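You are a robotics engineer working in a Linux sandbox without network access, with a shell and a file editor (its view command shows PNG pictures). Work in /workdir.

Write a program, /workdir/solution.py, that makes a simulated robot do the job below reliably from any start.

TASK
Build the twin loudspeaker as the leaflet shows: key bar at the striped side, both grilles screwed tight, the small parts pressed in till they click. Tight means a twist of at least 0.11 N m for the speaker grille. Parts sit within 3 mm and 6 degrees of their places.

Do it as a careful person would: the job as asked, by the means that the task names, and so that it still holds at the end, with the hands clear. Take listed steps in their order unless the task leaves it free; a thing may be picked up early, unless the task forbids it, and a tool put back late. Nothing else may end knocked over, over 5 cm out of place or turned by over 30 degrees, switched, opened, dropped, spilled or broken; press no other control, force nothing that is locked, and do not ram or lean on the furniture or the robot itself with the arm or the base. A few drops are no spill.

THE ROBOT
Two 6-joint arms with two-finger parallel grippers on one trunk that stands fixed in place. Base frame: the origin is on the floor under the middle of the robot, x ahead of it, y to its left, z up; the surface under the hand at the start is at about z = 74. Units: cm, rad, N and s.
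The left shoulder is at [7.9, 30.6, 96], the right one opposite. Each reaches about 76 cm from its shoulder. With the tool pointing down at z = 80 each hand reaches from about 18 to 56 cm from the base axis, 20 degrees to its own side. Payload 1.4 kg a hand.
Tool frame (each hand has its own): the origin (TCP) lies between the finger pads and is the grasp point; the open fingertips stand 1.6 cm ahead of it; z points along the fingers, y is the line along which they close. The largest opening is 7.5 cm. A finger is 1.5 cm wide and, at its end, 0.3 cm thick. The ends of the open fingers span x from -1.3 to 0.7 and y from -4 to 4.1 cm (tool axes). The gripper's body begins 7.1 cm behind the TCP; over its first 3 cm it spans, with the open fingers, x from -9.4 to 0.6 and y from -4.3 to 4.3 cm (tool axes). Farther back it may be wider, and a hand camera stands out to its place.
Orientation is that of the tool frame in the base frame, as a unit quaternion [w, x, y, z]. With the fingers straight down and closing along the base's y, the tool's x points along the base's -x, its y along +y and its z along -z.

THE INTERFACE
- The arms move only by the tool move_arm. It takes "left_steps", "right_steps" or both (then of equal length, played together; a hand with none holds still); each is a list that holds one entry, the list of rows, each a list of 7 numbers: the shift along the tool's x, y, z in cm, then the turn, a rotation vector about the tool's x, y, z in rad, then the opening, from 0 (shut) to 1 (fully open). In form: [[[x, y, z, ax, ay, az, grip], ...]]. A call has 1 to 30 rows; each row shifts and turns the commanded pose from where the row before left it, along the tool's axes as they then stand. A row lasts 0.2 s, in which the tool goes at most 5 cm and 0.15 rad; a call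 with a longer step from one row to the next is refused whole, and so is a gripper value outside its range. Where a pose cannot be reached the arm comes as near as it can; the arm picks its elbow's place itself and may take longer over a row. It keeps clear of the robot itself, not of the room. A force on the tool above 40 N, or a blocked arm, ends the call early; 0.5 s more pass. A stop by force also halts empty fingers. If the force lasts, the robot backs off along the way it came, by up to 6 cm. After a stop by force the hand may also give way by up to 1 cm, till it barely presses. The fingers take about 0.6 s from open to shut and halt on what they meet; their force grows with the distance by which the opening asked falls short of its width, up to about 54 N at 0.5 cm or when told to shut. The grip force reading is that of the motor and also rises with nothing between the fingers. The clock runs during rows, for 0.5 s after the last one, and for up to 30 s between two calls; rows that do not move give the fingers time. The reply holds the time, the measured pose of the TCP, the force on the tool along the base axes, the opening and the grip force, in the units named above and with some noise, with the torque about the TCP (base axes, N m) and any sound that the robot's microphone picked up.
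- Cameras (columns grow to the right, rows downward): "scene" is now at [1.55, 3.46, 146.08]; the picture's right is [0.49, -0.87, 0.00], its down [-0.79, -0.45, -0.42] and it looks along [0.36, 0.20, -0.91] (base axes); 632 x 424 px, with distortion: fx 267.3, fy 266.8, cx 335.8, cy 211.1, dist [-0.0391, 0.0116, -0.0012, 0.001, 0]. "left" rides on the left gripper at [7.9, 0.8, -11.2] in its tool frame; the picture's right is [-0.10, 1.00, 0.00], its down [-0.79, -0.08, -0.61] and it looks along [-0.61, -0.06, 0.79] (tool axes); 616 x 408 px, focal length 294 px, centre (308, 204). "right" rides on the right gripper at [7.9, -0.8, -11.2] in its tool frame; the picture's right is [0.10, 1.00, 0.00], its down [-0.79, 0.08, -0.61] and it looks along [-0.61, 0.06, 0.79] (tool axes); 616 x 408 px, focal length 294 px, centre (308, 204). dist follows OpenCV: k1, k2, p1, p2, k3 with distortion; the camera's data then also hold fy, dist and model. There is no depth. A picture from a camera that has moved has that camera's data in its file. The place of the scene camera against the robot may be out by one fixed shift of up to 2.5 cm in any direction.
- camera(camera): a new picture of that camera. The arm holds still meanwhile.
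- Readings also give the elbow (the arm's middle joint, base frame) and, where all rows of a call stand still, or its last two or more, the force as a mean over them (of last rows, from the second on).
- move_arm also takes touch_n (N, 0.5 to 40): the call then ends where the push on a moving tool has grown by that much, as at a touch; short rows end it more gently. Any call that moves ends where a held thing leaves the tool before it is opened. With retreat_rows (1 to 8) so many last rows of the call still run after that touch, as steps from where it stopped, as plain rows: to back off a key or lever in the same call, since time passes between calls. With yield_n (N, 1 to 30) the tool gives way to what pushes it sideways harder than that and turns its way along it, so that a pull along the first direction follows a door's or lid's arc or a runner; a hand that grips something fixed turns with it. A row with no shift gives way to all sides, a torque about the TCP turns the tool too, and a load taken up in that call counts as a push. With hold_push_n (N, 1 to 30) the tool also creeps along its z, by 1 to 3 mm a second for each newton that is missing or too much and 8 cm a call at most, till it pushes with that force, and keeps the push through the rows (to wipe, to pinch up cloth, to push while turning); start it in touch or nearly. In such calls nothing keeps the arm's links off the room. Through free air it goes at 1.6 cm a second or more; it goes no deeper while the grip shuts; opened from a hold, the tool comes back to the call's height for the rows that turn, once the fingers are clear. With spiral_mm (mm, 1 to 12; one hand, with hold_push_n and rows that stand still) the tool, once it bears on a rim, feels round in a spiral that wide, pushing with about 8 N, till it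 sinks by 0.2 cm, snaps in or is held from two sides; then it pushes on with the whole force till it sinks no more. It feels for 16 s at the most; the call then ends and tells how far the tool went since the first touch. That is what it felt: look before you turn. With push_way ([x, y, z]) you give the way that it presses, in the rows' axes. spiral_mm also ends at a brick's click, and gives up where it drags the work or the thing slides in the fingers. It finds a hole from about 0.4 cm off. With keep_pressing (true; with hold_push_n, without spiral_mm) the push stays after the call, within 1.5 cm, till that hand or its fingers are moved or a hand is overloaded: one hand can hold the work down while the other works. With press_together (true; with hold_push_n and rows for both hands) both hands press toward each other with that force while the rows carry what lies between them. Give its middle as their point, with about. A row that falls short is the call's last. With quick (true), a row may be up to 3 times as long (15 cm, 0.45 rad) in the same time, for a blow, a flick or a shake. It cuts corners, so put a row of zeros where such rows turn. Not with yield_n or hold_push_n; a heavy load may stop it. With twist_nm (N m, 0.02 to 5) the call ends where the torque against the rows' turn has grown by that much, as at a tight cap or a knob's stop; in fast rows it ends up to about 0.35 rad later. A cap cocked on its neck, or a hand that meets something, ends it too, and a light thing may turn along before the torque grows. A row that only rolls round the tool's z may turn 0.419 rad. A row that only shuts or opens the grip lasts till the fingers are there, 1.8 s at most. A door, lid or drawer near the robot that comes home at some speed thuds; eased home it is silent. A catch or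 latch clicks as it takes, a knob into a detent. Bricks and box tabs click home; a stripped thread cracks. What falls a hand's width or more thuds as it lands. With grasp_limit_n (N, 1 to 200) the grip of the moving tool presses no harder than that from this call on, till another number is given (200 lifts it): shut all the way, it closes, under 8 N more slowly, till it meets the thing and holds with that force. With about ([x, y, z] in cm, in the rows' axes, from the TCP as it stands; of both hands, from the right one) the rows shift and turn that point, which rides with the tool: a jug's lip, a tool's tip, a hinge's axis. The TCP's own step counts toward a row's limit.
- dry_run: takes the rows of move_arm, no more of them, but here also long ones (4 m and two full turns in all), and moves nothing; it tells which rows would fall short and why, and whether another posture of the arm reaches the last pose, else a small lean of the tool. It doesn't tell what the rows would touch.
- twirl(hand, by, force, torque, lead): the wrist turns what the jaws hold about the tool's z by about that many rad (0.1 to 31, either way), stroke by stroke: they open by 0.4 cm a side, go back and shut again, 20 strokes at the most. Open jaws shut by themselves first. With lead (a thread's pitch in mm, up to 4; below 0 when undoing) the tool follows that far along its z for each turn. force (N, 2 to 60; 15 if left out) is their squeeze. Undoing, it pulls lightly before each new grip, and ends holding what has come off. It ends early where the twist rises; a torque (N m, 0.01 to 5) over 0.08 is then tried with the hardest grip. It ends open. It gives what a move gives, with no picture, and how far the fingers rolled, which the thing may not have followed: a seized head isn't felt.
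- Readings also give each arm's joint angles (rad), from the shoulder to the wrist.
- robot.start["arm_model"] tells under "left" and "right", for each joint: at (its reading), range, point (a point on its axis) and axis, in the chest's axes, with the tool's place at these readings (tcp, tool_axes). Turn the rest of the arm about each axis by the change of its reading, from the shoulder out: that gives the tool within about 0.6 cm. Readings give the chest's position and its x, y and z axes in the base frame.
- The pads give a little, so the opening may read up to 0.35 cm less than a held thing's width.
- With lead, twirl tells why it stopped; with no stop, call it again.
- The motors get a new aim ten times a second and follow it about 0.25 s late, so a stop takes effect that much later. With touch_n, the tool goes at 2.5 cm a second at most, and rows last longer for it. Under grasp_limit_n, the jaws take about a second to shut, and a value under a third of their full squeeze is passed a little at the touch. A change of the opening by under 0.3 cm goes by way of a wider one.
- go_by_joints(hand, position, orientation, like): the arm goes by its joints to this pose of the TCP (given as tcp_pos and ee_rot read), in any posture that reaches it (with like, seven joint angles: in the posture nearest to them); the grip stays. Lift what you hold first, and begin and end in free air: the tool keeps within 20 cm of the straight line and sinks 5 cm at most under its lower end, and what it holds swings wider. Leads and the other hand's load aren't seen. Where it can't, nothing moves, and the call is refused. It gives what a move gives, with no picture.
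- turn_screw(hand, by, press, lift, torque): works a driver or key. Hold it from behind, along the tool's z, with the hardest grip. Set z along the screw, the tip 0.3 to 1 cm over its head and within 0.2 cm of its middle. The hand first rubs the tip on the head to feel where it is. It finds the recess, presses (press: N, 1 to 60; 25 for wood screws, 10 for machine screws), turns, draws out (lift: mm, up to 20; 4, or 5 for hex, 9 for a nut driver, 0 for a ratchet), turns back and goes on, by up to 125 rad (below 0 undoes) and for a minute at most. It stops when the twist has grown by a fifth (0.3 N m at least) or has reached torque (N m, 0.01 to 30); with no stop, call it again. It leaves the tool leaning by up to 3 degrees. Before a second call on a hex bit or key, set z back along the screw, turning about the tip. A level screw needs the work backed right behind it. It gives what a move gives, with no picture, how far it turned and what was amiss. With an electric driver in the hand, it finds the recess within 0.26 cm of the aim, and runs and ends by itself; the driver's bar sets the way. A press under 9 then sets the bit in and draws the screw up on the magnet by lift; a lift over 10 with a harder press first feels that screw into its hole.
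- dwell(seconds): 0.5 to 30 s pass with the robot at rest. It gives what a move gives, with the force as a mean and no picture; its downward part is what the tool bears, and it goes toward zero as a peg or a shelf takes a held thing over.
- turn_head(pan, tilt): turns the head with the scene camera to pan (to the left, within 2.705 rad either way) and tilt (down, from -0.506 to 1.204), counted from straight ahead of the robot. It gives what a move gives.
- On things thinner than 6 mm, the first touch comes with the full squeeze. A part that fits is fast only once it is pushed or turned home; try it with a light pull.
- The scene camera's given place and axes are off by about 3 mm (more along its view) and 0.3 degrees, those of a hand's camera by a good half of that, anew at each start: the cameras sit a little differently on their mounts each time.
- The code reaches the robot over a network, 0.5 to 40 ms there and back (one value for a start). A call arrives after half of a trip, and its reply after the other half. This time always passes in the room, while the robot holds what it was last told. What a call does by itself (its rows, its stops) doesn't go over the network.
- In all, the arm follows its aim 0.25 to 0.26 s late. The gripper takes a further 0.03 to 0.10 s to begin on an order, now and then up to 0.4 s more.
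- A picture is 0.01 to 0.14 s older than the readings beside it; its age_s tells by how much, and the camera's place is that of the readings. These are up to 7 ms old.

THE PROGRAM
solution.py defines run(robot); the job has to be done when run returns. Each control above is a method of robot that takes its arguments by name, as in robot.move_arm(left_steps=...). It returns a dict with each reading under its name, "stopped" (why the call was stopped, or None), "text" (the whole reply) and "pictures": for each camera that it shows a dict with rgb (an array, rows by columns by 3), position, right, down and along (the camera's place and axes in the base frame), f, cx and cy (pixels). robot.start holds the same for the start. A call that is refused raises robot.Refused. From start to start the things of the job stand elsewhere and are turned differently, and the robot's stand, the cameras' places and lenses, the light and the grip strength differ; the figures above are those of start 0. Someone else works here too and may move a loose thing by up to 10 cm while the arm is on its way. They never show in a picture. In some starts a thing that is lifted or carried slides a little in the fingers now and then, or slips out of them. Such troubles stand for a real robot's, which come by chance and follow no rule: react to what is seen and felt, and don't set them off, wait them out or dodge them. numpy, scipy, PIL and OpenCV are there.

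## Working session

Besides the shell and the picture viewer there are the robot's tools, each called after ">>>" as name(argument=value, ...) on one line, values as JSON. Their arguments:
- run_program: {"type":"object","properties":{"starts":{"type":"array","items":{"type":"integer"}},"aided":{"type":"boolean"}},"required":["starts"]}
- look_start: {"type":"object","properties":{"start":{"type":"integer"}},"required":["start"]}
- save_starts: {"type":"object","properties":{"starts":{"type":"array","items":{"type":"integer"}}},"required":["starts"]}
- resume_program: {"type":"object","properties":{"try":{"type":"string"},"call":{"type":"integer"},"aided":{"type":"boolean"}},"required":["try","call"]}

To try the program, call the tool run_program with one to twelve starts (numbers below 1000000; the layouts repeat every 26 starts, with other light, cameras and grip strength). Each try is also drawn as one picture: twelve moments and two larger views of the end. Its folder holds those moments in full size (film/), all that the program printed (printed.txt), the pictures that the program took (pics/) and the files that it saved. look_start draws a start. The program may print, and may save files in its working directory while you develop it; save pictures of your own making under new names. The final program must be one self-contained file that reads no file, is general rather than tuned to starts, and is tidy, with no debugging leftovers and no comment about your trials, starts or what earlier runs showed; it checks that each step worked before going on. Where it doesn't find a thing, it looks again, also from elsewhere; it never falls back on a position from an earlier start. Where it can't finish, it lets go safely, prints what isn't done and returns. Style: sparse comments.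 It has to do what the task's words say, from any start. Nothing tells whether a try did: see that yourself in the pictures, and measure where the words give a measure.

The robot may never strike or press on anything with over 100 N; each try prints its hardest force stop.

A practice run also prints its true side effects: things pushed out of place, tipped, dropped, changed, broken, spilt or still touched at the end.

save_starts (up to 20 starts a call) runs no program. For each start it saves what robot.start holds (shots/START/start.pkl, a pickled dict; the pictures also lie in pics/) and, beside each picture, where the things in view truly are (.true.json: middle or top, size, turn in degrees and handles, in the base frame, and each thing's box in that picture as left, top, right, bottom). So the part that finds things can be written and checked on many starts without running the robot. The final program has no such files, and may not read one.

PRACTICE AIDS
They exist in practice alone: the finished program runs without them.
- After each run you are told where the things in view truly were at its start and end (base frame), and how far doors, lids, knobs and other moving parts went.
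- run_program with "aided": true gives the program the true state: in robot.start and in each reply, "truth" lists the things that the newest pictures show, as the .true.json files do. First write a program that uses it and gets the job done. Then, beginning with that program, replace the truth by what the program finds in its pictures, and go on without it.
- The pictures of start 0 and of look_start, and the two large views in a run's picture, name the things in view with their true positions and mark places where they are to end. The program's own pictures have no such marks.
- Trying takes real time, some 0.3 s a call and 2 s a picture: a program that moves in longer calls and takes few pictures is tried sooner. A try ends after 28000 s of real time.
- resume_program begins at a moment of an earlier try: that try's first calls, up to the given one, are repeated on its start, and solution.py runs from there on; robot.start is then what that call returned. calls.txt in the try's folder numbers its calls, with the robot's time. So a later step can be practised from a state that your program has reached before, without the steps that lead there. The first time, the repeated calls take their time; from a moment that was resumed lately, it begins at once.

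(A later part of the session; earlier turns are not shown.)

```bash
cd /workdir && cat src/f_arm.py src/k_plan.py
```

```text
# ---------------------------------------------------------------- an arm

MOUNT, ZERO, GIVE, STAND, SLACK, WANDER = slice(0, 6), slice(6, 12), slice(12, 18), slice(18, 23), slice(23, 29), slice(29, 35)
WANDER_SIGMA = np.radians([0.07, 0.07, 0.1, 0.12, 0.08, 0.12])
BACKLASH = np.radians([0.125, 0.01, 0.01, 0.02, 0.05, 0.03])
STIFFNESS = np.array([80.0, 80, 80, 10, 10, 10])
SMOOTH = [1, 3, 4]


class Trouble(Exception):
    """A step can't be done as planned."""


class Lost(Exception):
    """A thing isn't where it was thought to be."""


class Arm:
    """Tracks the aim that the robot holds, and models where the hand truly is for a joint reading."""

    def __init__(self, robot, side, belief):
        self.robot, self.side, self.belief = robot, side, belief
        self.at = belief.block(np.r_[0.15, 0.15, 0.18, [0.0025] * 3, 0.016, 0.022, 0.016, 0.05, 0.035, 0.05, 0, 0.003, 0.004, 0.012, 0.012, 0.012,
                                     [0.3] * 3, 0.015, 0.02, 0.35 * BACKLASH, WANDER_SIGMA])
        self.x[SLACK], self.x[GIVE] = BACKLASH, [0, 0.002, 0.002, 0.011, 0.011, 0.011]
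        self.q, self.slack, self.bias, self.drag, self.load = None, np.zeros(6), np.zeros(6), np.zeros(6), 0.0
        self.grip, self.held, self.hold, self.told, self.adrift, self.clicks = 1.0, None, None, [], True, 0
        self.note(robot.start)
        self.aim = self.q.copy()
        self.body, self.room = body_points(side)

    @property
    def x(self):
        return self.belief.x[self.at]

    @property
    def mount(self):
        return cam_mount(self.side).nudged(self.x[MOUNT])

    @property
    def tool(self):
        return self.model(self.q)[0]

    pose = tool

    def errors(self):
        return self.belief.rows((self.at, self.model(self.q)[1]))

    def points(self, width=None, load=None):
        """Points of the hand, and of a load in the tool's frame, with the room that each needs."""
        more = finger_points(self.width if width is None else width)
        if load is not None:
            more = np.r_[more, load]
        return np.r_[self.body, more], np.r_[self.room, np.zeros(len(more))]

    def doubt(self):
        return np.sqrt(np.linalg.eigvalsh(self.belief.spread(self.errors()[:3]))[-1])

    def torques(self, q):
        pts, axes, tool = chain(self.side, q)
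        spots = [(pts[1] + pts[2]) / 2, (pts[2] + pts[3]) / 2, (pts[3] + pts[4]) / 2,
                 tool([-4.4, 0, -15]), tool([-4, 0, -9]), tool.p]
        mass = np.triu(np.ones((6, 6)), -1) * [1.3, 1.0, 0.45, 0.4, 0.7, self.load]
        lever = mass @ spots - mass.sum(1)[:, None] * pts
        return 0.0981 * (lever[:, 0] * axes[:, 1] - lever[:, 1] * axes[:, 0])

    def stand(self):
        x, p = self.x[STAND], shoulder(self.side)
        return Pose(p + x[:3], rotm([x[3], x[4], 0])) @ Pose(-p)

    def bent(self, q):
        x = self.x
        return x[ZERO] + x[GIVE] * self.torques(q) - x[SLACK] * self.slack + x[WANDER]

    def model(self, q):
        """The tool's true pose, and how it changes with the arm's errors."""
        pts, axes, tool = chain(self.side, q + self.bent(q))
        J = np.vstack([np.cross(axes, tool.p - pts).T, axes.T])
        A = np.c_[np.zeros((6, 6)), J, J * self.torques(q), carried(pts[0], tool.p)[:, :5], -J * self.slack, J]
        return self.stand() @ tool, A

    def joints(self, pose, margin=0.03):
        """The readings at which the tool truly has this pose, or None."""
        true = ik(self.side, self.stand().inv @ pose)
        if true is None:
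            return None
        q = true - self.bent(true - self.x[ZERO])
        return q if np.all(q > Q_LO + margin) and np.all(q < Q_HI - margin) and q[2] > BEND + 0.1 + 2 * margin else None

    def note(self, reply):
        q = np.delete(reply[self.side + "_joint angles"], 2)
        self.read = Pose(reply[self.side + "_tcp_pos"],
                         Rotation.from_quat(np.roll(reply[self.side + "_ee_rot"], -1)).as_matrix())
        J = jacobian(self.side, q)
        noise = np.diag(np.square([8, 8, 8, 0.7, 0.7, 0.7]))
        self.moved(q + J.T @ np.linalg.solve(J @ J.T + noise, self.read.minus(fk(self.side, q))))
        self.width, self.force = reply[self.side + "_gripper_width"], np.array(reply[self.side + "_force"])
        self.reply, self.twist = reply, reply[self.side + "_ft_torque"][2]
        sounds = " ".join(line for line in reply["text"].split("\n") if line.startswith("heard"))
        self.clicks += sounds.count("snap") + sounds.count("click") - sounds.count("pop")

    def moved(self, q):
        if self.q is not None:
            step = q - self.q
            self.slack = np.clip(self.slack + step / BACKLASH, -1, 1)
            at = slice(self.at.start + WANDER.start, self.at.stop)
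            self.belief.fade(at, np.exp(-norm(step) / 0.5 - 0.03 * min(norm(step) / 0.005, 1)), WANDER_SIGMA)
        self.q = q

    def view(self, pic=None):
        """A picture of the hand's camera, placed as the model has it."""
        view = View(pic or self.robot.camera(camera=self.side)["pictures"][self.side])
        read = view.told @ cam_mount(self.side).inv
        self.told.append(self.read.minus(read))
        read = read.nudged(np.median(self.told, 0))
        J = jacobian(self.side, self.q)
        self.moved(self.q + J.T @ np.linalg.solve(J @ J.T + np.eye(6) * 0.01, read.minus(fk(self.side, self.q))))
        view.blind, view.owner = gripper_mask(view, self.mount, self.width), self
        self.place_camera(view)
        return view

    def place_camera(self, view):
        tool, A = self.model(self.q)
        view.cam = tool @ self.mount
        A = carried(tool.p, view.cam.p) @ A
        A[:, MOUNT] = np.kron(np.eye(2), tool.R)
        view.errors = self.at, A

    def find_fingers(self, view):
        """Learn how the camera sits on the hand from where it sees the fingers."""
        blind, view.blind, view.cam = view.blind, np.zeros_like(view.blind), self.mount
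        view.blind[284:] = True
        G = self.belief.rows((slice(self.at.start, self.at.start + 6), -carried(view.cam.p, np.zeros(3))))
        S = self.belief.spread(G) + np.diag(np.square([0.015, 0.008, 0.015, 0.001, 0.001, 0.001]))
        fit = seek(view, finger_shape(self.width), Pose(), np.linalg.inv(S), 11, reaches=(4, 3, 2, 1.5, 1.5))
        if fit.match > 0.6:
            self.belief.learn(G, S, fit.pose.minus(Pose()), fit.info)
        view.blind = gripper_mask(view, self.mount, self.width)
        self.place_camera(view)
        return fit.match > 0.6

    def friction(self, q):
        """How far each joint trails its aim."""
        t = np.abs(self.torques(q))
        return np.radians([0.15, 0.1 + 0.068 * t[1], 0.07 + 0.045 * t[2], 0.22 + 0.1 * t[3], 0.3, 0.24]) * (1 + self.drag)

    def spring(self, q, force, point):
        """How far each joint's aim must lie ahead for a point of the tool to exert a force."""
        pts, axes, tool = chain(self.side, q + self.bent(q))
        return np.cross(axes, tool(point) - pts) @ force / 100 / STIFFNESS

    def neutral(self, q):
        """The aim at which the joints rest at q without help from their friction."""
        if self.held is None:
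            return q + self.bias
        return q + self.bias + self.spring(q, 9.81 * self.load * UP, self.held.local(self.held.kind.centre))

    def row(self, a, b, grip):
        step = a.inv @ b
        return [*map(float, step.p), *map(float, rotv(step.R)), float(grip)]

    def send(self, rows, **options):
        """Play rows. Tells whether the robot's aim has followed them all."""
        self.note(self.robot.move_arm(**{self.side + "_steps": [rows]}, **options))
        short = self.reply["stopped"] or "out of reach" in self.reply["text"]
        if short:
            self.aim = self.q.copy()
            self.adrift |= "is now the measured one" not in self.reply["text"]
        if self.held and self.width < max(self.hold.width - 0.6, 0.6 * self.hold.width):
            raise Lost(self.unload(None))
        return not short

    def unload(self, host):
        thing, self.held, self.hold, self.load = self.held, None, None, 0.0
        thing.attach(host)
        return thing

    def play(self, path, speed=1.0, rest=0, **options):
        """Lead the aim through joint positions. Tells whether it got to the last one."""
        path = [np.clip(q, np.maximum(Q_LO + 0.01, [-9, -9, BEND + 0.08, -9, -9, -9]), Q_HI - 0.01) for q in path]
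        rows, pose = [], fk(self.side, self.aim)
        for a, b in zip([self.aim] + path, path):
            v = jacobian(self.side, (a + b) / 2) @ (b - a)
            pace = min(speed, np.interp(min(a[2], b[2]) - BEND, [0.3, 0.7], [0.2, 1]))
            n = int(max(norm(v[:3]) / 4.9, norm(v[3:]) / 0.147, abs(b[2] - a[2]) / 0.2) / pace) + 1
            while True:
                poses = [pose] + [fk(self.side, a + (b - a) * (i + 1) / n) for i in range(n)]
                leg = np.array([self.row(p, r, self.grip) for p, r in zip(poses, poses[1:])])
                if norm(leg[:, :3]).max() < 4.95 * speed and norm(leg[:, 3:6]).max() < 0.149:
                    break
                n += 1
            rows, pose = rows + leg.tolist(), poses[-1]
        rows += [self.row(pose, pose, self.grip)] * rest
        if not all(self.send(rows[i:i + 30], **options) for i in range(0, len(rows), 30)):
            return False
        self.aim = path[-1]
        return True

    def resync(self, q):
        """In free air: give the robot its aim anew. The rows' sum drifts, and some stops leave it unknown."""
        pose = fk(self.side, q)
        try:
            self.note(self.robot.go_by_joints(hand=self.side, position=pose.p.tolist(), like=np.insert(q, 2, 0).tolist(),
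                                              orientation=np.roll(Rotation.from_matrix(pose.R).as_quat(), 1).tolist()))
        except self.robot.Refused:
            return
        self.aim, self.adrift = q, bool(self.reply["stopped"])

    def lead(self, path, **options):
        """Like play, for readings to be reached: the aim runs ahead of them by the joints' friction."""
        aims, way = [], np.clip((self.aim - self.neutral(self.q)) / self.friction(self.q), -1, 1)
        for a, b in zip([self.q] + path, path):
            way = np.clip(way + (b - a) / np.radians(0.1), -1, 1) * (np.abs(b - a) > np.radians(0.03))
            aims.append(self.neutral(b) + way * self.friction(b))
        return self.play(aims, **options)

    def line(self, goal, start=None, step=1.5):
        """Readings along a straight way of the tool, or None."""
        start = start or self.tool
        d = goal.minus(start)
        n = int(max(norm(d[:3]) / step, norm(d[3:]) / 0.14)) + 1
        path = [self.joints(start.nudged(d * (i + 1) / n), 0.0) for i in range(n)]
        return None if any(q is None for q in path) else path

    def poised(self, step):
        """The aim at which the joints are about to take this step, and the others rest."""
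        lag, way = self.aim - self.neutral(self.q), np.sign(step)
        play = self.friction(self.q)
        return self.neutral(self.q) + np.where(step == 0, 0.3 * np.clip(lag, -play, play), way * np.clip(lag * way, play, 2.5 * play))

    def leverage(self, q, point):
        tool, A = self.model(q)
        return carried(tool.p, tool(point)) @ A[:, ZERO]

    def settle(self, goal, within, tries=8, point=(0, 0, 0), turn=0.012):
        """Creep till a point of the tool is within so much of its place. Small errors are left to the wrist."""
        weight = 1 / np.r_[np.zeros(3) + within, np.zeros(3) + turn]
        for left in range(tries, -1, -1):
            miss = np.r_[goal(point) - self.tool(point), goal.minus(self.tool)[3:]] * weight
            if np.abs(miss).max() < 1 or not left:
                break
            step, before = self.fewest_joints(self.leverage(self.q, point) * weight[:, None], miss), self.q
            if not self.play([self.poised(step) + step]):
                raise Trouble("the %s arm was stopped" % self.side)
            way, play = np.sign(step), self.friction(self.q)
            more = np.clip((self.aim - self.neutral(self.q)) / play - way, -0.6, 0.6) * ((self.q - before) * way > 0.002)
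            self.bias = np.clip(self.bias + 0.08 * more * play, -0.5 * play, 0.5 * play)
            self.drag = np.clip(self.drag + 0.12 * more * way, -0.4, 0.8)
        return np.abs(miss).max()

    @staticmethod
    def fewest_joints(J, miss):
        """The step that removes most of the miss, given that each joint that moves lands a little off."""
        scatter = norm(J, 0) * np.radians([0.09, 0.12, 0.3, 0.13, 0.12, 0.12])
        best = np.inf, None
        for n in range(1, 64):
            use = np.array([n >> j & 1 for j in range(6)], bool)
            step = np.zeros(6)
            step[use] = np.linalg.solve(J[:, use].T @ J[:, use] + np.eye(use.sum()) / 0.04 ** 2, J[:, use].T @ miss)
            cost = norm(miss - J @ step) ** 2 + 0.5 * (scatter[use] ** 2).sum()
            if cost < best[0]:
                best = cost, step
        return best[1]

    def glide(self, shift, point):
        """A short straight move of a point of the tool. The elbow, which sticks and jerks, stays out of it."""
        n = int(norm(shift) / 0.3) + 1
        steps = np.zeros((n + 1, 6))
        for i in range(n):
            steps[i + 1] = steps[i]
            steps[i + 1, SMOOTH] += np.linalg.solve(self.leverage(self.q + steps[i], point)[:3, SMOOTH], shift / n)
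        steps *= np.abs(steps[-1]) > np.radians(0.06)
        return self.play(list(self.poised(steps[-1]) + steps))

    def bear(self, force, point):
        """In touch with something: press straight down on it with so many newtons."""
        ahead = self.spring(self.q, -force * UP, point)
        aim = self.neutral(self.q) + ahead + 0.5 * np.clip(ahead, -self.friction(self.q), self.friction(self.q))
        return self.play(list(np.linspace(self.aim, aim, 5)[1:]), rest=1)

    def set_grip(self, width, rest=1, **options):
        self.grip = float(np.clip(width / OPEN, 0, 1))
        return self.send([[0.0] * 6 + [self.grip]] * rest, **options)


# ---------------------------------------------------------------- choosing grips and places

TURNS = (0, 0.3, -0.3, 0.6, -0.6, 0.9, -0.9, 1.2, -1.2, 1.5, -1.5, 1.85, -1.85)
PITCHES = (0.17, 0.0, 0.32, -0.2, 0.46, 0.58, 0.7, 0.8, 0.9, -0.4, -0.55)
FAR_PITCHES = (0.7, 0.8, 0.88, 0.94, 0.98, 1.01, 1.04, 1.07, 1.1, 1.13)


class Seat:
    """Where a part belongs on its host, how deep it goes in and how much play it has there.
    press, for a part that clicks in, is the height at which fingertips push it home and how far apart.
    thread is how much further down a part screws. The finer the fit, the less the hand should lean,
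    since its camera can't tell distance."""

    def __init__(self, name, on, at, depth, play, press=None, thread=0.0):
        self.name, self.on, self.local = name, on, Pose(at)
        self.depth, self.play, self.press, self.thread, self.thing = depth, play, press, thread, None
< truncated lines 304-321 >
...st
        self.strain, self.opening, self.askew = cost, None, askew

    @property
    def onset(self):
        return self.askew @ self.tool


class Place:
    """Where a held thing is to go, how far short of it the fingers let it come, and how wide they may open there."""

    def __init__(self, pose, cost, short, opening):
        self.pose, self.cost, self.short, self.opening = pose, cost, short, opening


def heading(R):
    return np.arctan2(-R[0, 1], R[1, 1])


def pitch_of(R):
    return np.arctan2(-R[2, 0], -R[2, 2])


class Planner(Motion):
    @staticmethod
    def strain(arm, pose):
        """What it costs to work with the tool at this pose; infinite if it can't be done."""
        q = arm.joints(pose, 0.04)
        if q is None or arm.joints(pose.shifted(3 * UP), 0.01) is None:
            return np.inf
        margin = np.minimum(q - Q_LO, Q_HI - q)
        pitch = pitch_of(pose.R)
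        return 4 * np.maximum(0.2 - margin, 0).sum() + 2 * max(0.65 + BEND - q[2], 0) + 0.12 * abs(q[5]) \
            + 0.3 * abs(q[4] - PI / 2) + abs(pitch - 0.15) + 2 * max(pitch - 0.5, 0) + max(-pitch, 0)

    def hand_gap(self, arm, pose, width, obstacles, table=True):
        pts, room = arm.points(width)
        gap = self.clearance(pose(pts), room, obstacles, 1.5, False)
        return min(gap, (pose(pts)[:, 2] - room).min() - TABLE + 0.2) if table else gap

    def grips(self, thing):
        """All grips that an arm can reach, the best first. Whether they are free is left to vet."""
        pose, out = thing.pose, []
        for rank, (point, closing, width, reach) in enumerate(thing.kind.grips):
            spot, any_way = pose(point), closing is None and abs(pose.R[2, 2]) > 0.97
            for arm in self.arms:
                azimuth, far = bearing(arm, spot)
                if any_way:
                    ways = [rz(azimuth + turn)[:, 1] for turn in TURNS]
                else:
                    y = unit(np.cross(UP, pose.R[:, 2])) if closing is None else pose.R @ rz(closing)[:, 0]
                    ways = [y, -y] if abs(y[2]) < 0.75 else []
                for y in ways * int(far < 77):
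                    z = unit(y * y[2] - UP)
                    square = np.c_[np.cross(y, z), y, z]
                    off, styles = wrap(azimuth - heading(square)), [(0, 0, 0, reach, PITCHES, 0.1 * rank)]
                    if far > (60 if abs(off) < 0.8 else 52) and abs(off) < (0.1 if any_way else 1.6):
                        spare = 0.07 * width if closing is None else np.ptp(pose(thing.kind.hull) @ square[:, 0]) / 2 - 0.7
                        styles += [(skew, roll, share * spare, 1.42, FAR_PITCHES, 1 + 5 * abs(skew) + 6 * abs(roll) + share)
                                   for skew in {0, np.clip(off, -0.3, 0.3), np.clip(off, -0.6, 0.6)} for share in (0, 0.5, 1)
                                   for roll in (0, 0.2, -0.2, 0.4, -0.4)[:5 if far > 69 else 1]]
                    for skew, roll, back, out_by, pitches, penalty in styles:
                        middle = spot + back * square[:, 0]
                        for pitch in pitches:
                            R = square @ ry(-pitch)
                            askew = Pose(spot, rz(skew) @ rotm(roll * R[:, 2])) @ Pose(-spot)
                            tool = Pose(middle - R @ [0.05 + 0.25 * np.sin(pitch) * (out_by == reach), 0, out_by], R)
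                            tool.p[2] += max(TABLE + 0.14 - tool(finger_points(width))[:, 2].min(), 0)
                            cost = self.strain(arm, askew @ tool) + penalty + thing.kind.mass * 1.5 * norm((middle - thing.centre)[:2])
                            if cost < np.inf:
                                out.append(Grip(arm, pose.inv @ tool, pose.inv(middle), width, cost, pose.inv @ askew @ pose))
        return sorted(out, key=lambda g: g.cost)

    def vet(self, thing, grip, obstacles):
        """Find how wide the fingers may open on their way to a grip."""
        for rise in np.arange(0, 0.4 if thing.parent is None else 0.6, 0.05):
            lifted = grip.tool.shifted(rise * thing.pose.R[2])
            if thing.shape.distance(lifted(finger_points(grip.width + 0.5))).min() > 0.1 and (
                    thing.parent is None or self.hand_gap(grip.arm, thing.pose @ lifted, grip.width + 0.4, obstacles) > 0.2):
                break
        else:
            return False
        arm, tool = grip.arm, thing.pose @ grip.askew @ lifted
        span = grip.width + norm(rotv(grip.askew.R)) * thing.kind.radius * 1.4
        for penalty, extra in ((0, 1.8), (0.2, 1.2), (0.7, 0.7), (1.5, 0.4)):
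            opening = min(span + extra, OPEN)
            gap = min(self.hand_gap(arm, tool.shifted(h * UP), w, obstacles)
                      for h, w in ((0, opening), (0, grip.width), (1.5, opening), (3, opening)))
            if gap > 0.2 and thing.shape.distance(thing.pose.inv(tool(finger_points(opening)))).min() > 0.09:
                view = max(self.hiding(tool.shifted(h * UP)(arm.mount.p), thing.centre, thing) for h in (1, 3))
                grip.tool, grip.opening = lifted, opening
                grip.cost += penalty + 2 * max(0.3 - gap, 0) + 3 * view + max(0.8 - opening + span, 0)
                grip.cost += 1.5 * sum(a is arm and norm(tool.minus(p) * [1, 1, 1, 6, 6, 6]) < 2.2 for a, p in self.failed_grips)
                return view < 1.5
        return False

    def place(self, grip, pose, obstacles, short=0.0, limit=np.inf):
        """Whether the grip can bring its thing to within short above this pose."""
        arm, tool = grip.arm, pose @ grip.tool
        if limit <= 0 or not -0.7 < pitch_of(tool.R) < 1.2 or abs(tool.R[2, 1]) > 0.75:
            return None
        cost = self.strain(arm, tool) + 2 * abs(tool.R[2, 1])
        if TRUNK.hides(pose.p + circle(0, 0, 1, 0, 4), tool(arm.mount.p), 0.4).any():
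            return None
        rise = 0.0
        while rise <= short and cost + rise < limit:
            gap = self.hand_gap(arm, tool.shifted(rise * UP), grip.width, obstacles)
            for penalty, extra in ((0, 1.0), (0.4, 0.5)) * int(gap > 0.04):
                opening = min(grip.width + extra, OPEN)
                if all(self.hand_gap(arm, tool.shifted((rise + h) * UP), opening, obstacles) > (0.12 if h else 0.04) for h in (0, 0.5, 2)):
                    return Place(pose, cost + penalty + rise, rise, opening)
            rise += max(0.06, 0.05 - gap)
        return None

    def placing(self, grip, kind, pose, obstacles, short=0.1, limit=np.inf):
        """The best place among those that the thing's symmetry makes alike, or None."""
        y = grip.tool.R[:, 1]
        if kind.period:
            turns = np.arange(0, 6.28, kind.period)
        elif abs(pose.R[2, 2]) > 0.97:
            turns = (bearing(grip.arm, pose.p)[0] - heading(pose.R @ grip.tool.R) + np.array(TURNS)) * np.sign(pose.R[2, 2])
        else:
            turns = np.arctan2(pose.R[2, 1], pose.R[2, 0]) - np.arctan2(y[1], y[0]) + np.array([PI / 2, -PI / 2])
        best = None
        for turn in turns:
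            found = self.place(grip, pose @ Pose(R=rz(turn)), obstacles, short, limit)
            if found and found.cost < limit:
                best, limit = found, found.cost
        return best

    def offers(self, thing, obstacles):
        """The free grips, about the best first, without those that a round thing makes alike."""
        given = []
        for grip in self.grips(thing):
            key = grip.arm, round(pitch_of(thing.pose.R @ grip.tool.R), 2)
            if given.count(key) < 3 and self.vet(thing, grip, obstacles):
                if not thing.kind.period and abs(thing.pose.R[2, 2]) > 0.97:
                    given += [key] * (3 if grip.cost < grip.strain + 0.1 else 1)
                given += [key] * int(grip.strain > 3)
                yield grip

    def choose(self, thing, pose, short=0.1, offers=None, obstacles=None, lean=np.inf):
        """The cheapest way to bring a thing to a pose in one move: cost, grip and place."""
        obstacles, best = obstacles or self.obstacles(thing), (np.inf, None, None)
        for grip in offers or self.offers(thing, obstacles):
            if grip.strain > best[0]:
                break
            cost = grip.cost + 0.2 * (grip.arm not in self.unparked) + 20 * max(pitch_of(grip.tool.R) - lean, 0)
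            place = self.placing(grip, thing.kind, pose, obstacles, short, best[0] - cost)
            if place:
                best = cost + place.cost, grip, place
        return best

    def room_at(self, points, but, keep_off=None):
        """How far each point of the table is from everything on it, and from the case if it stood at keep_off."""
        P = np.c_[points, np.full(len(points), TABLE + 0.3)]
        out = np.minimum(self.inland(P), P[:, 0] - 19)
        if keep_off is not None:
            out = np.minimum(out, norm(np.maximum(np.abs(keep_off.inv(P)[:, :2]) - [11.3, 5.8], 0)) - 0.7)
        for t in self.things:
            if t is not but and t.parent is None:
                lo, hi, Q = t.kind.hull.min(0)[:2], t.kind.hull.max(0)[:2], t.pose.inv(P)[:, :2]
                gap = norm(Q - np.clip(Q, lo, hi)) if t.name in LARGE else norm((P - t.centre)[:, :2]) - t.kind.radius
                out = np.minimum(out, gap - 1.0 * (t.name in ("case", "leaflet")))
        return out

    def spots(self, thing, toward, keep_off=None):
        """Free spots of the table within easy reach as cost, place and turn (None for any), the best first."""
        grid = np.stack(np.meshgrid(np.arange(26, 58, 2.0), np.arange(-56, 57, 2.0)), -1).reshape(-1, 2)
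        far = np.array([norm(grid - shoulder(arm.side)[:2]) for arm in toward]).min(0)
        grid, far = grid[(far < 56) & (far > 24)], far[(far < 56) & (far > 24)]
        cost = 0.12 * np.maximum(far - 43, 0) + 0.1 * np.maximum(30 - far, 0) + 0.02 * norm(grid - thing.centre[:2])
        if thing.name in SMALL:
            room = self.room_at(grid, thing, keep_off) - thing.kind.radius
            out = [(c + 0.25 * max(5.5 - r, 0), p, None) for c, p, r in zip(cost, grid, room) if r > 1.5]
        else:
            plan = np.array([(x, y, 0) for x in np.linspace(-11, 11, 11) for y in np.linspace(-5.5, 5.5, 6)])
            out = []
            for yaw in np.arange(12) * PI / 12:
                room = self.room_at((grid[:, None] + (plan @ rz(yaw).T)[:, :2]).reshape(-1, 2), thing, keep_off)
                out += [(c + 0.5 * max(3 - r, 0), p, yaw) for c, p, r in zip(cost, grid, room.reshape(len(grid), -1).min(1)) if r > 1.0]
        return sorted(out, key=lambda o: o[0])

    def staging(self, thing, seat=None, keep_off=None):
        """The cheapest way to put a thing down elsewhere, from where it goes well to its seat: cost, grip and place."""
        kind, here, obstacles = thing.kind, thing.local, self.obstacles(thing)
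        offers = list(self.offers(thing, obstacles))
        toward = [min(self.arms, key=lambda a: bearing(a, seat.pose.p)[1])] if seat else self.arms
        spots, options = [], []
        for cost, spot, yaw in self.spots(thing, toward, keep_off) + self.spots(thing, self.arms, keep_off):
            reached = any(bearing(arm, np.r_[spot, 0])[1] < 60 for arm in {g.arm for g in offers})
            if reached and len(spots) < 6 and all(norm(spot - p) > 9 or yaw != y for _, p, y in spots):
                spots.append((cost, spot, yaw))
        for cost, spot, yaw in spots * bool(offers):
            for R in kind.rests[:1] if here.tilt < 0.1 else kind.rests:
                level = abs(R[2, 2]) > 0.999
                for turn in np.arange(0, kind.period + 0.01 if level else 6.28, PI / 6) if yaw is None else (yaw, yaw + PI):
                    pose = kind.resting(*spot, rz(turn) @ R)
                    first, grip, place = self.choose(thing, pose, 0.1, offers, obstacles)
                    if grip and (norm(pose.p - here.p) > 5 or norm(place.pose.minus(here)[3:]) > 0.4):
                        options.append((first + cost, grip, place))
        best = np.inf, None, None
        for cost, grip, place in sorted(options, key=lambda o: o[0])[:40]:
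            if cost + 0.5 < best[0]:
                thing.local = place.pose
                onward = self.choose(thing, seat.pose, seat.short, lean=seat.lean)[0] if seat else np.inf
                thing.local = here
                best = min(best, (cost + min(onward, 7 * bool(seat) + 2 * place.pose.tilt), grip, place), key=lambda o: o[0])
        return best

    def accessible(self, seat, obstacles):
        """Whether some grip leaves room for the hand at a seat."""
        thing = self.named(seat.name)[0]
        here, thing.local = thing.local, seat.pose
        grips, thing.local = self.grips(thing), here
        high = seat.pose.shifted(seat.short * UP)
        return any(self.hand_gap(g.arm, high @ g.tool, g.width + 1, obstacles) > 0.2 for g in grips if g.cost < 1.3)

    def bench_spots(self, case):
        """Poses for the case in good reach of the arms, with what stands in their way, the best first."""
        out, pose = [], case.local
        others = [t for t in self.things if t is not case and t.parent is None]
        skins = [t.pose(t.kind.skin if t.name in LARGE else t.kind.centre[None]) for t in others]
        marks = np.array([(*p, 0) for p in COLLARS + POSTS])
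        corners = np.array([(x, y, 0) for x in (-11.3, 11.3) for y in (-5.8, 5.8)])
        bases = np.array([shoulder(side)[:2] for side in SIDES])
        P = np.concatenate(skins)
        starts = np.cumsum([0] + [len(s) for s in skins])[:-1]
        size = np.array([0 if t.name in LARGE else t.kind.radius for t in others])
        fixed = np.array([t.name in ("rack", "leaflet") for t in others])
        dear = np.array([9.0 if t.name == "baffle" else 4.0 if t.kind.size < 3.5 else 2.5 for t in others])
        poses = [flat(x, y, pose.yaw + turn) for x in np.arange(24, 48, 2.0) for y in np.arange(-24, 25, 2.0)
                 for turn in np.radians(np.arange(-90, 91, 15))]
        for at in poses + [pose]:
            far = norm(at(marks)[:, None, :2] - bases)
            if far[:2].min(1).max() > 45.5 or far.min() < 24 or self.inland(at(corners)).min() < 0.5 or at(corners)[:, 0].min() < 19:
                continue
            gap = np.minimum.reduceat(norm(np.maximum(np.abs(at.inv(P)[:, :2]) - [11.3, 5.8], 0)), starts) - size
            blocked = (gap < 1.2) & (at is not pose)
            if not (blocked & fixed).any():
                cost = dear[blocked].sum() + 0.6 * (np.maximum(3.5 - gap, 0) * ~blocked * ~fixed).sum() \
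                    + 0.2 * np.maximum(far.max(0) - 48, 0).sum() + 1.5 * (at is not pose) + 0.5 * abs(wrap(at.yaw - pose.yaw)) \
                    + 0.5 * max(far[:2].min(1).max() - 42, 0) + 0.3 * max(23 - at(corners)[:, 0].min(), 0)
                out.append((cost, at, [t for t, b in zip(others, blocked) if b]))
        return sorted(out, key=lambda o: o[0])
```

```bash
cd /workdir && cat src/l_handle.py
```

```text
# ---------------------------------------------------------------- picking, placing and pressing

STEP, TURN_OPENING, THREAD = 0.13, 6.8, 3 * PI


def say(*words, **options):
    pass


class Handler(Planner):
    def move_to(self, arm, pose, speed=0.5):
        path = arm.line(pose)
        if path is None or not arm.lead(path, speed=speed):
            raise Trouble("the %s arm can't go straight on" % arm.side)

    def recognise(self, view, thing):
        if not (self.confirm(view, thing) if thing.name in SMALL and thing.parent is None else self.observe(view, thing).good):
            raise Lost(thing)

    def see_hosts(self, view, host):
        """Observe the case and what is built into it, up to host."""
        fits = [self.observe(view, t) for t in lineage(host)]
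        say("   hosts", fits, [round(f.surprise) for f in fits], end="")
        if max(f.count for f in fits) > 25 and not any(f.good for f in fits) \
                and not any(self.follow(view, t) for t in lineage(host) if t.name in LARGE):
            raise Lost(lineage(host)[0])

    def grasp(self, thing, grip, force):
        arm = grip.arm
        arm.grip = grip.opening / OPEN
        self.travel(arm, (thing.pose @ grip.onset).shifted(3 * UP), True)
        view = arm.view()
        if thing.parent is None:
            self.see_large(view)
        else:
            self.see_hosts(view, thing.parent)
        self.recognise(view, thing)
        point, middle = grip.tool.inv(grip.point), grip.askew(grip.point)
        slack = (grip.opening - grip.width) / 2
        if slack < 0.55:
            high = (thing.pose @ grip.onset).shifted(1.2 * UP)
            self.move_to(arm, high)
            arm.settle(high, [0.4 * slack, 0.4 * slack, 0.3], point=point, turn=0.02)
            arm.glide(thing.pose(middle) + 0.25 * UP - arm.tool(point), point)
        else:
            self.move_to(arm, (thing.pose @ grip.onset).shifted(0.35 * UP))
        within = 0.07 if thing.kind.size < 4 else 0.12
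        for again in range(3):
            arm.settle(thing.pose @ grip.onset, within, point=point, turn=0.02)
            if again < 2:
                self.observe(arm.view(), thing)
                if np.abs(arm.tool(point) - thing.pose(middle)).max() < 1.3 * within:
                    break
        miss = arm.tool(point) - thing.pose(middle)
        say("  grip miss", arm.tool.R.T @ miss * 10, end="")
        if norm(miss) > 0.45:
            raise Lost(thing)
        arm.set_grip(0, 6, grasp_limit_n=force)
        say("  width", arm.width, "of", grip.width, arm.reply[arm.side + "_gripper_force"], self.robot.n)
        if not -0.4 < arm.width - grip.width < 0.3 or arm.width < 0.1:
            arm.set_grip(grip.opening, 3)
            raise Lost(thing)

    def pick(self, thing, grip):
        """The pads centre the thing and square it."""
        arm = grip.arm
        self.failed_grips.append((arm, thing.pose @ grip.onset))
        self.grasp(thing, grip, 50 if thing.kind.mass > 0.1 else 25)
        self.failed_grips.pop()
        thing.attach(arm)
        thing.local = thing.local @ grip.askew
        thing.stir(norm(rotv(grip.askew.R)), 0)
        thing.shape, arm.held, arm.hold, arm.load = thing.kind.shape, thing, grip, thing.kind.mass
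        self.belief.loosen(thing.at, [0.04, 0.15, 0.03, 0.03, 0.015, 0.03 * bool(thing.kind.period)])
        local, way = thing.local, grip.tool.R[:, 1]
        rows = [np.r_[0, 1, 0, np.cross(local.R @ grip.point, [0, 1, 0])]]
        miss = [-local(grip.point)[1]]
        for axis in [UP] + [np.cross(UP, way)] * bool(thing.kind.period):
            rows.append(np.r_[0, 0, 0, np.cross(local.R @ axis, [0, 1, 0])])
            miss.append(-(local.R @ axis)[1])
        self.belief.know(self.belief.rows((thing.at, np.array(rows))), np.array(miss), [0.02, 0.015, 0.01][:len(rows)])
        arm.glide(1.2 * UP, thing.local.p)
        self.belief.loosen(thing.at, [0.03, 0.005, 0.03, 0.005, 0.03, 0.005])

    def let_go(self, arm, opening, host=None, push=0.0):
        """Ease off to a light push, open, and draw straight up."""
        if arm.held:
            arm.unload(host)
        arm.bear(push, [0, 0, TIP])
        arm.set_grip(opening, 3)
        arm.glide(1.2 * UP, [0, 0, TIP])
        self.rise(arm, 1.5)

    def look_held(self, arm, host=None):
        """One view of the held thing, which may have slid between the pads, and of where it goes."""
        view, thing = arm.view(), arm.held
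        if host is None:
            self.see_large(view)
        else:
            self.see_hosts(view, host)
        others = self.covers(view, thing.centre, thing.kind.radius, thing)
        fit, kept = thing.sight(view, others, 0.35), self.belief.P.copy()
        if not fit.good or fit.match < 0.75 or fit.surprise > 15:
            for across, swing in ((0.06, 0.12), (0.4, 0.25))[:1 if fit.good else 2]:
                self.belief.loosen(thing.at, [across, 0.01, across, 0.01, swing, 0.01])
                self.belief.loosen_along(thing.at, 0.4 * arm.tool.R[2] * [1, 0, 1])
                slid = thing.sight(view, others)
                if slid.good and slid.match > max(fit.match + 0.15, 0.55 if fit.good else 0.48):
                    say("   SLID", fit, end="")
                    fit = slid
                    break
            else:
                self.belief.P = kept
        if fit.good:
            thing.accept(view, fit)
        say("   held", fit, "%.0f" % fit.surprise, thing.local.p, np.degrees(rotv(thing.pose.R)), self.robot.n)
        return fit.good

    def carry(self, arm, goal, height, host=None):
        """Bring the held thing to a height over its goal, and look."""
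        obstacles = self.obstacles()
        pts, room = self.carried_points(arm)
        tool = goal @ arm.held.local.inv
        while height < 8 and self.clearance(tool.shifted(height * UP)(pts), room, obstacles) < 0.9:
            height += 0.5
        q = arm.joints(tool, 0.0)
        if q is None:
            raise Trouble("out of reach")
        self.travel(arm, self.raised(arm, q, height), True)
        self.look_held(arm, host)

    def set_down(self, arm, place):
        grip, thing = arm.hold, arm.held
        self.carry(arm, place.pose, 2.0)
        foot, level = thing.local(thing.kind.centre * [1, 1, 0]), place.pose @ thing.local.inv
        pts, room = arm.points(grip.width)
        for share in np.linspace(0, 1, 5):
            R = rotm(share * (place.pose @ grip.tool).minus(level)[3:]) @ level.R
            tool = Pose(level(foot) - R @ foot, R)
            tool.p[2] += TABLE - tool(thing.local(thing.kind.hull))[:, 2].min() if share else 0
            spare = (tool(pts)[:, 2] - room).min() - TABLE
            if spare > -0.12:
                break
        tool.p[2] += max(-spare - 0.1, 0)
        self.move_to(arm, tool.shifted(0.5 * UP))
        arm.settle(tool.shifted(0.3 * UP), [0.4, 0.4, 0.15], point=foot, turn=0.012)
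        arm.glide((tool(foot)[2] - arm.tool(foot)[2] - 0.3) * UP, foot)
        say('  set down', (arm.tool(foot) - tool(foot)) * 10, np.degrees(rotv(thing.pose.R @ place.pose.R.T)))
        self.let_go(arm, place.opening)
        turn = wrap(heading(thing.pose.R @ grip.tool.R) - heading(place.pose.R @ grip.tool.R))
        thing.put(thing.kind.resting(*thing.centre[:2], rz(turn) @ place.pose.R), 0.3)
        self.recognise(arm.view(), thing)

    def look_past(self, arm, over, host):
        """A large part hides where it goes, so hold it aside, to the left and right, and look."""
        pts, room = self.carried_points(arm)
        for side in (2.5, -2.5):
            for back in (3.5, 2.0, 0.0):
                pose = over.shifted(side * over.R[:, 1] + back * unit(over.R[:, 0] * [1, 1, 0]))
                if arm.line(pose) and self.clearance(pose(pts), room, self.obstacles()) > 0.6:
                    self.move_to(arm, pose)
                    self.look_held(arm, host)
                    break

    def lay_in(self, arm, host, local):
        """Lead a plate corner first into its seat, up against both walls, and lay it down."""
        def spot(height, inset):
            return host.pose(local(corner + [-side * inset, inset, height]))

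        def tool(pose, height, inset):
            return (host.pose @ pose @ thing.local.inv).shifted(spot(height, inset) - spot(0, 0))

        thing = arm.held
        for side in (1, -1, 1, -1):
            corner = np.array([10.94 * side, -5.44, 0])
            tipped = local @ Pose(corner, rotm([0.046, 0.023 * side, 0])) @ Pose(-corner)
            for again in range(2):
                point, q = thing.local(corner), arm.joints(tool(tipped, 0.33, -0.11), 0.0)
                if q is None:
                    raise Trouble("out of reach")
                q[SMOOTH] += np.linalg.solve(arm.leverage(q, point)[:3, SMOOTH], spot(1.0, 0.25) - spot(0.33, -0.11))
                if not again:
                    self.move_to(arm, arm.model(q)[0], 0.25)
                arm.settle(arm.model(q)[0], [0.1, 0.1, 0.15], point=point, turn=np.array([0.01, 0.01, 0.007]))
                if not again and not self.look_held(arm, host):
                    raise Trouble("the %s has shifted in the fingers" % thing.name)
            for height, inset in ((0.33, 0.25), (0.33, -0.28), (-0.05, -0.28)):
                arm.glide(spot(height, inset) - thing.pose(corner), point)
                say("  corner", (local.inv(host.pose.inv(thing.pose(corner))) - corner) * [-10 * side, 10, 10], np.degrees((host.pose.inv @ thing.pose).minus(local)[3:]), self.robot.n)
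            self.move_to(arm, tool(local, -0.1, -0.15), 0.15)
            arm.bear(2, thing.local.p)
            off = (host.pose.inv @ thing.pose).minus(local)
            say("  laid", off[:3] * 10, np.degrees(off[3:]), arm.force, self.robot.n)
            if off[2] + 10.94 * abs(off[4]) + 5.44 * abs(off[3]) < 0.38:
                return
            self.move_to(arm, tool(local, 1.4, 0), 0.25)
            host.stir(0.1, 0.008)
            self.look_held(arm, host)
        raise Trouble("the %s doesn't go in" % thing.name)

    def enter(self, arm, place, seat, local):
        """Lead the held thing into its seat as far as the fingers let it."""
        thing, host, clicks = arm.held, seat.host, arm.clicks

        def goal(height):
            return (host.pose @ local @ thing.local.inv).shifted(height * UP)

        def miss():
            return thing.pose.minus(host.pose @ local)

        def gone_in(force):
            """The readings run ahead of the hand by 0.3 mm for each newton that it presses."""
            enough = min(0.35 if seat.play < 0.15 else 0.25, 0.5 * (seat.depth - low))
            return arm.clicks > clicks or miss()[2] < seat.depth - enough - 0.03 * force

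        self.carry(arm, host.pose @ local, seat.depth + 1.5, host)
        if norm(thing.local.inv.minus(arm.hold.tool) * [1, 1, 1, 4, 4, 4]) > 0.6:
            arm.hold.tool = thing.local.inv
            anew = self.place(arm.hold, host.pose @ local, self.obstacles(thing), seat.short + 0.1)
            if anew is None or pitch_of(goal(0).R) > seat.lean + 0.4:
                raise Trouble("the %s has shifted in the fingers" % thing.name)
            place.short, place.opening = anew.short, anew.opening
        if thing.name in LARGE:
            self.look_past(arm, goal(seat.depth + 0.9), host)
            return self.lay_in(arm, host, local)
        low = max(seat.depth - 0.75, place.short - 0.15)
        fine, lean = np.clip(0.7 * seat.play, 0.05, 0.1), 0.022 if thing.kind.size < 4.5 else 0.012
        turn = np.array([lean, lean, np.clip(0.5 * seat.play / thing.kind.radius, 0.005, 0.02) if thing.kind.period else 0.1])
        self.move_to(arm, goal(seat.depth + 0.6))
        away = unit((place.pose.p - arm.tool(arm.mount.p)) * [1, 1, 0])
        for aside in np.outer([0, 0, -0.12, 0.12, -0.24, 0.24], away):
            for again in range(3):
                arm.settle(goal(seat.depth + 0.25).shifted(aside), [fine, fine, 0.11], point=thing.local.p, turn=turn)
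                if again < 2:
                    seen = self.look_held(arm, host)
                    if again and not seen:
                        raise Trouble("the %s has shifted in the fingers" % thing.name)
                    if seen and np.abs(miss()[:2] - aside[:2]).max() < 1.2 * fine and (np.abs(miss()[3:]) < 1.3 * turn).all():
                        break
            say("  aligned", miss()[:3] * 10, np.degrees(miss()[3:]), self.robot.n)
            arm.glide(low * UP + aside - miss()[:3], thing.local.p)
            say("  lowered", miss()[:3] * 10, np.degrees(miss()[3:]), "to", low * 10, self.robot.n)
            for force in (0, 4, 7) if seat.press else (0, 3.5):
                if force:
                    arm.bear(force, thing.local.p)
                    say("  urged", force, miss()[:3] * 10, self.robot.n)
                inside = place.short > seat.depth - 0.3 or gone_in(force)
                if inside:
                    break
            else:
                arm.bear(0.5, thing.local.p)
                self.belief.loosen(thing.at, [0.03, 0.005, 0.03, 0.005, 0.005, 0.005])
                lineage(host)[0].stir(0.04, 0.003)
                self.look_held(arm, host)
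                inside = gone_in(2)
            if inside:
                if miss()[2] > place.short + 0.9:
                    self.move_to(arm, goal(place.short + 0.3).shifted(miss()[:3] * [0.5, 0.5, 0]), 0.15)
                if low > place.short and miss()[2] > place.short + 0.1 * bool(force):
                    arm.glide((place.short - 0.2 - miss()[2]) * UP, thing.local.p)
                    say("  down", miss()[:3] * 10, np.degrees(miss()[3:]), self.robot.n)
                return
            if seat.play < 0.1 and 0 < miss()[2] - seat.depth < 0.4:
                self.belief.loosen_along(thing.at, 0.15 * unit(thing.local.p - arm.mount.p))
                self.belief.know((thing.errors() - carried(host.pose.p, thing.pose.p) @ host.errors())[2:3],
                                 [seat.depth - miss()[2]], [0.05])
            say("  blocked", miss()[:3] * 10, np.degrees(miss()[3:]), self.robot.n)
            arm.glide((seat.depth + 0.35 - miss()[2]) * UP, thing.local.p)
        raise Trouble("the %s doesn't go in" % thing.name)

    def insert(self, arm, place, seat):
        """Leave the held thing in its seat: a grille with a first turn, a part that clicks in pushed as far as the fingers go."""
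        thing, clicks = arm.held, arm.clicks
        thing.home = seat.host.pose.inv @ place.pose
        self.enter(arm, place, seat, thing.home)
        for force in (3,) if not seat.press or place.short > 0.05 else (6, 12, 18):
            if arm.clicks == clicks:
                arm.bear(force, thing.local.p)
                say("  bore", force, thing.pose.minus(seat.host.pose @ thing.home)[:3] * 10, arm.force, self.robot.n)
        if seat.thread:
            thing.turned = self.stroke(arm, thing, 1, most=9)[0]
        else:
            self.let_go(arm, place.opening, seat.host, 3.0 * (arm.clicks > clicks))
        thing.clicked = arm.clicks > clicks
        thing.shape = SEATED.get(thing.name, thing.shape)

    def make_fast(self, arm, thing, seat):
        """Screw or press home a part that lies in its seat, and check it."""
        if seat.thread:
            arm = self.screw(thing, seat)
        for again in range(3 * bool(seat.press)):
            if not thing.clicked:
                self.check_seated(arm, thing, seat, 0.6 * seat.depth)
            elif again:
                break
            arm = self.press(thing, seat)
        if seat.press and not thing.clicked:
            raise Trouble("the %s doesn't click" % thing.name)
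        self.check_seated(arm, thing, seat)

    def locate(self, thing):
        """Pin down a part on the case by looking from several sides."""
        eyes, good = [], 0
        self.belief.reset(thing.at, [0.4, 0.4, 0.5, 0.15, 0.15, 0.15 * bool(thing.kind.period) + 0.01])
        while good < 3:
            view = len(eyes) < 5 and self.look_at(thing.centre, 16 + thing.kind.size / 2, eyes, thing)
            if not view:
                raise Lost(thing)
            eyes.append(view.cam.p)
            self.see_hosts(view, thing.parent)
            if not good:
                others, matches, starts = self.covers(view, thing.centre, thing.kind.radius, thing), [], (thing.local, thing.home)
                for thing.local in starts:
                    matches.append(thing.sight(view, others).match)
                thing.local = starts[np.argmax(matches)]
            fit = self.observe(view, thing, 0.5)
            good += fit.good
            say("  locate", fit, thing.local.p, np.degrees(rotv(thing.local.R)), self.robot.n)

    @staticmethod
    def in_line(thing, proud):
        off = thing.local.minus(thing.home)
        angle = norm(off[3:]) if thing.kind.period else thing.local.tilt
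        return norm(off[:2]) < 0.25 and off[2] < 0.22 + proud and angle < 0.085 + 0.12 / thing.kind.size + 0.2 * proud

    def check_seated(self, arm, thing, seat, proud=0.0):
        """See that a part lies in its seat, or in line with it and so much higher at the most."""
        view, fits, local = arm.view() if arm else self.look_at(thing.centre, 20, thing=thing), [], thing.home
        if view is None:
            raise Lost(thing)
        swing = 1 / thing.kind.radius if thing.kind.period else 0.01
        snug = [0.6 * seat.play, 0.6 * seat.play, 0.04 + 0.4 * proud, 0.008 + 0.03 * proud, 0.008 + 0.03 * proud, 0.6 * seat.play * swing]
        lineage(seat.host)[0].stir(0.08, 0.006)
        self.see_hosts(view, seat.host)
        thing.local = local.shifted((0.4 * proud - seat.thread) * UP)
        for sigma in ([0.3, 0.3, 0.4, 0.08, 0.08, 0.3 * swing], snug):
            self.belief.reset(thing.at, sigma)
            fits.append(thing.sight(view, self.covers(view, thing.centre, thing.kind.radius, thing), 0.4))
        say("  seated?", fits, [round(f.surprise) for f in fits], [((seat.host.pose.inv @ f.pose).minus(local) * [10, 10, 10, 57, 57, 57]).round(1) for f in fits], self.robot.n)
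        if thing.clicked or fits[1].good and fits[1].match > fits[0].match - 0.12:
            return thing.accept(view, fits[1]) if proud and fits[1].good else None
        if fits[0].good:
            thing.local = seat.host.pose.inv @ fits[0].pose
        self.locate(thing)
        if not self.in_line(thing, proud):
            raise Trouble("the %s sits askew" % thing.name)

    def press(self, thing, seat):
        """Push a part home with the fingertips."""
        height, span = seat.press
        spot, obstacles, options = thing.pose([0, 0, height]), self.obstacles(thing), []
        for arm in self.arms:
            for turn in (heading(arm.tool.R), *(bearing(arm, spot)[0] + np.array(TURNS))):
                for pitch in (0.08, 0.17, 0.32, 0.46, 0.6):
                    point = np.array([np.interp(pitch, [0.08, 0.25], [0.07, 0.45]), 0, 1.54])
                    R = stance(turn, pitch)
                    tool = Pose(spot - R @ point, R)
                    cost = self.strain(arm, tool) + 0.3 * norm(tool.minus(arm.tool)[3:]) + (arm not in self.unparked)
                    options.append((cost, arm, tool, point))
        for cost, arm, tool, point in sorted(options, key=lambda o: o[0]):
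            if cost < np.inf and self.hand_gap(arm, tool.shifted(-0.2 * UP), span, obstacles) > 0.1:
                break
        else:
            raise Trouble("no way to press the " + thing.name)
        arm.grip, clicks = span / OPEN, arm.clicks - thing.clicked
        if norm(tool.minus(arm.tool) * [1, 1, 0.5, 5, 5, 5]) > 3:
            self.travel(arm, tool.shifted(2.5 * UP), True)
            view = arm.view()
            self.see_hosts(view, seat.host)
            self.observe(view, thing)
        else:
            arm.set_grip(span, 3)
        tool = Pose(thing.pose([0, 0, height]) - tool.R @ point, tool.R)
        self.move_to(arm, tool.shifted(0.6 * UP))
        arm.settle(tool.shifted(0.4 * UP), [0.08, 0.08, 0.2], point=point, turn=0.03)
        arm.glide(tool(point) - arm.tool(point) - 0.35 * UP, point)
        for force in (2, 7, 13, 20, 27):
            if arm.clicks <= clicks or force <= (13 if thing.clicked else 7):
                low = seat.pose([0, 0, height])[2] - arm.tool(point)[2]
                if force == 7 and low < -0.2:
                    arm.glide((low - 0.3) * UP, point)
                arm.bear(force, point)
                say("  pressed", force, (arm.tool(point) - seat.pose([0, 0, height])) * 10, arm.force, self.robot.n)
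        arm.bear(0, point)
        arm.grip = 3 / OPEN
        self.rise(arm, 2.5)
        thing.clicked = arm.clicks > clicks
        return arm

    def sweep(self, arm, tool, thing, way, obstacles):
        """Readings that turn the tool about a grille's axis, clockwise for way 1, as far as the hand is free."""
        axis, out = thing.pose.p, []
        for angle in np.arange(20) * STEP:
            pose = Pose(axis, rz(-way * angle)) @ Pose(-axis) @ tool
            q = arm.joints(pose, 0.06)
            if q is None or out and self.hand_gap(arm, pose, TURN_OPENING, obstacles) < 0.12:
                break
            out.append(q)
        return out

    def turning_grip(self, thing, way):
        point, _, width, reach = thing.kind.grips[0]
        spot, obstacles, best = thing.pose(point), self.obstacles(thing), (np.inf, None)
        for arm in self.arms:
            for pitch in (0, 0.17, 0.32):
                for turn in np.arange(-2.0, 2.01, STEP):
                    R = stance(bearing(arm, spot)[0] + turn, pitch)
                    tool = Pose(spot - R @ [0.05 + 0.25 * np.sin(pitch), 0, reach], R)
                    cost = 0.4 * self.strain(arm, tool) + 3 * pitch + 0.3 * (arm not in self.unparked)
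                    if cost - 20 * STEP < best[0] and self.hand_gap(arm, tool, TURN_OPENING, obstacles) > 0.17:
                        steps = len(self.sweep(arm, tool, thing, way, obstacles))
                        if steps > 3 and cost - steps * STEP < best[0]:
                            best = cost - steps * STEP, Grip(arm, thing.pose.inv @ tool, point, width, 0)
        if best[1] is None:
            raise Trouble("no room to turn the grille")
        best[1].opening = TURN_OPENING
        return best[1]

    def stroke(self, arm, thing, way, fine=False, most=20):
        """Turn the gripped grille, and let go. Tells how far it went and whether it has come tight."""
        path, point = self.sweep(arm, arm.tool, thing, way, self.obstacles(thing))[:most], arm.tool.inv(thing.centre)
        aims = [arm.neutral(b) + np.clip((b - a) / np.radians(0.1), -1, 1) * arm.friction(b) + arm.spring(b, -3 * (1 + way) / 2 * UP, point)
                for a, b in zip(path, path[1:])]
        done, tight, twists = 0, False, thing.twists
        while done < len(aims) and not tight:
            leg = aims[done:done + (1 if fine else 3)]
            done += len(leg)
            if not arm.play(leg, speed=0.4):
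                break
            twists.append(way * arm.twist)
            extra = np.array(twists[-3:]) - np.median(twists[:-3] or twists)
            tight = way > 0 and len(twists) > 5 and (extra.min() > 0.1 and extra.mean() > 0.15 or extra[1:].min() > 0.26)
        say("  stroke %.0f" % np.degrees(done * STEP), np.array(twists[-12:]), arm.width, self.robot.n)
        self.let_go(arm, TURN_OPENING, self.named("baffle")[0])
        self.named("case")[0].stir(*((0.25, 0.03) if tight else (0.06, 0.005)))
        return done * STEP, tight

    def screw(self, thing, seat):
        """Turn a grille on its collar till its twist rises. The pads slip before the case turns. Tells the last hand at it."""
        stalls = 0
        while thing.turned < THREAD + 5 and stalls < 2:
            thing.local = thing.home.shifted(-seat.thread * min(thing.turned / THREAD, 1) * UP)
            self.belief.reset(thing.at, [0.06, 0.06, 0.06, 0.01, 0.01, 0.001])
            grip = self.turning_grip(thing, 1)
            self.grasp(thing, grip, 13 if thing.turned < THREAD + 1.2 and not stalls else 19)
            more, tight = self.stroke(grip.arm, thing, 1, fine=thing.turned > THREAD - 2.6)
            thing.turned += max(more, STEP)
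            say("  turned %.0f" % np.degrees(thing.turned), tight)
            if tight and thing.turned > THREAD - 1.5:
                return grip.arm
            stalls += tight
        thing.turned = min(thing.turned, THREAD) + 1
        while thing.turned > 0:
            grip = self.turning_grip(thing, -1)
            self.grasp(thing, grip, 25)
            thing.turned -= max(self.stroke(grip.arm, thing, -1)[0], STEP)
        thing.local, thing.turned, thing.twists = thing.home, 0.0, []
        raise Trouble("the grille's thread hasn't taken")
```

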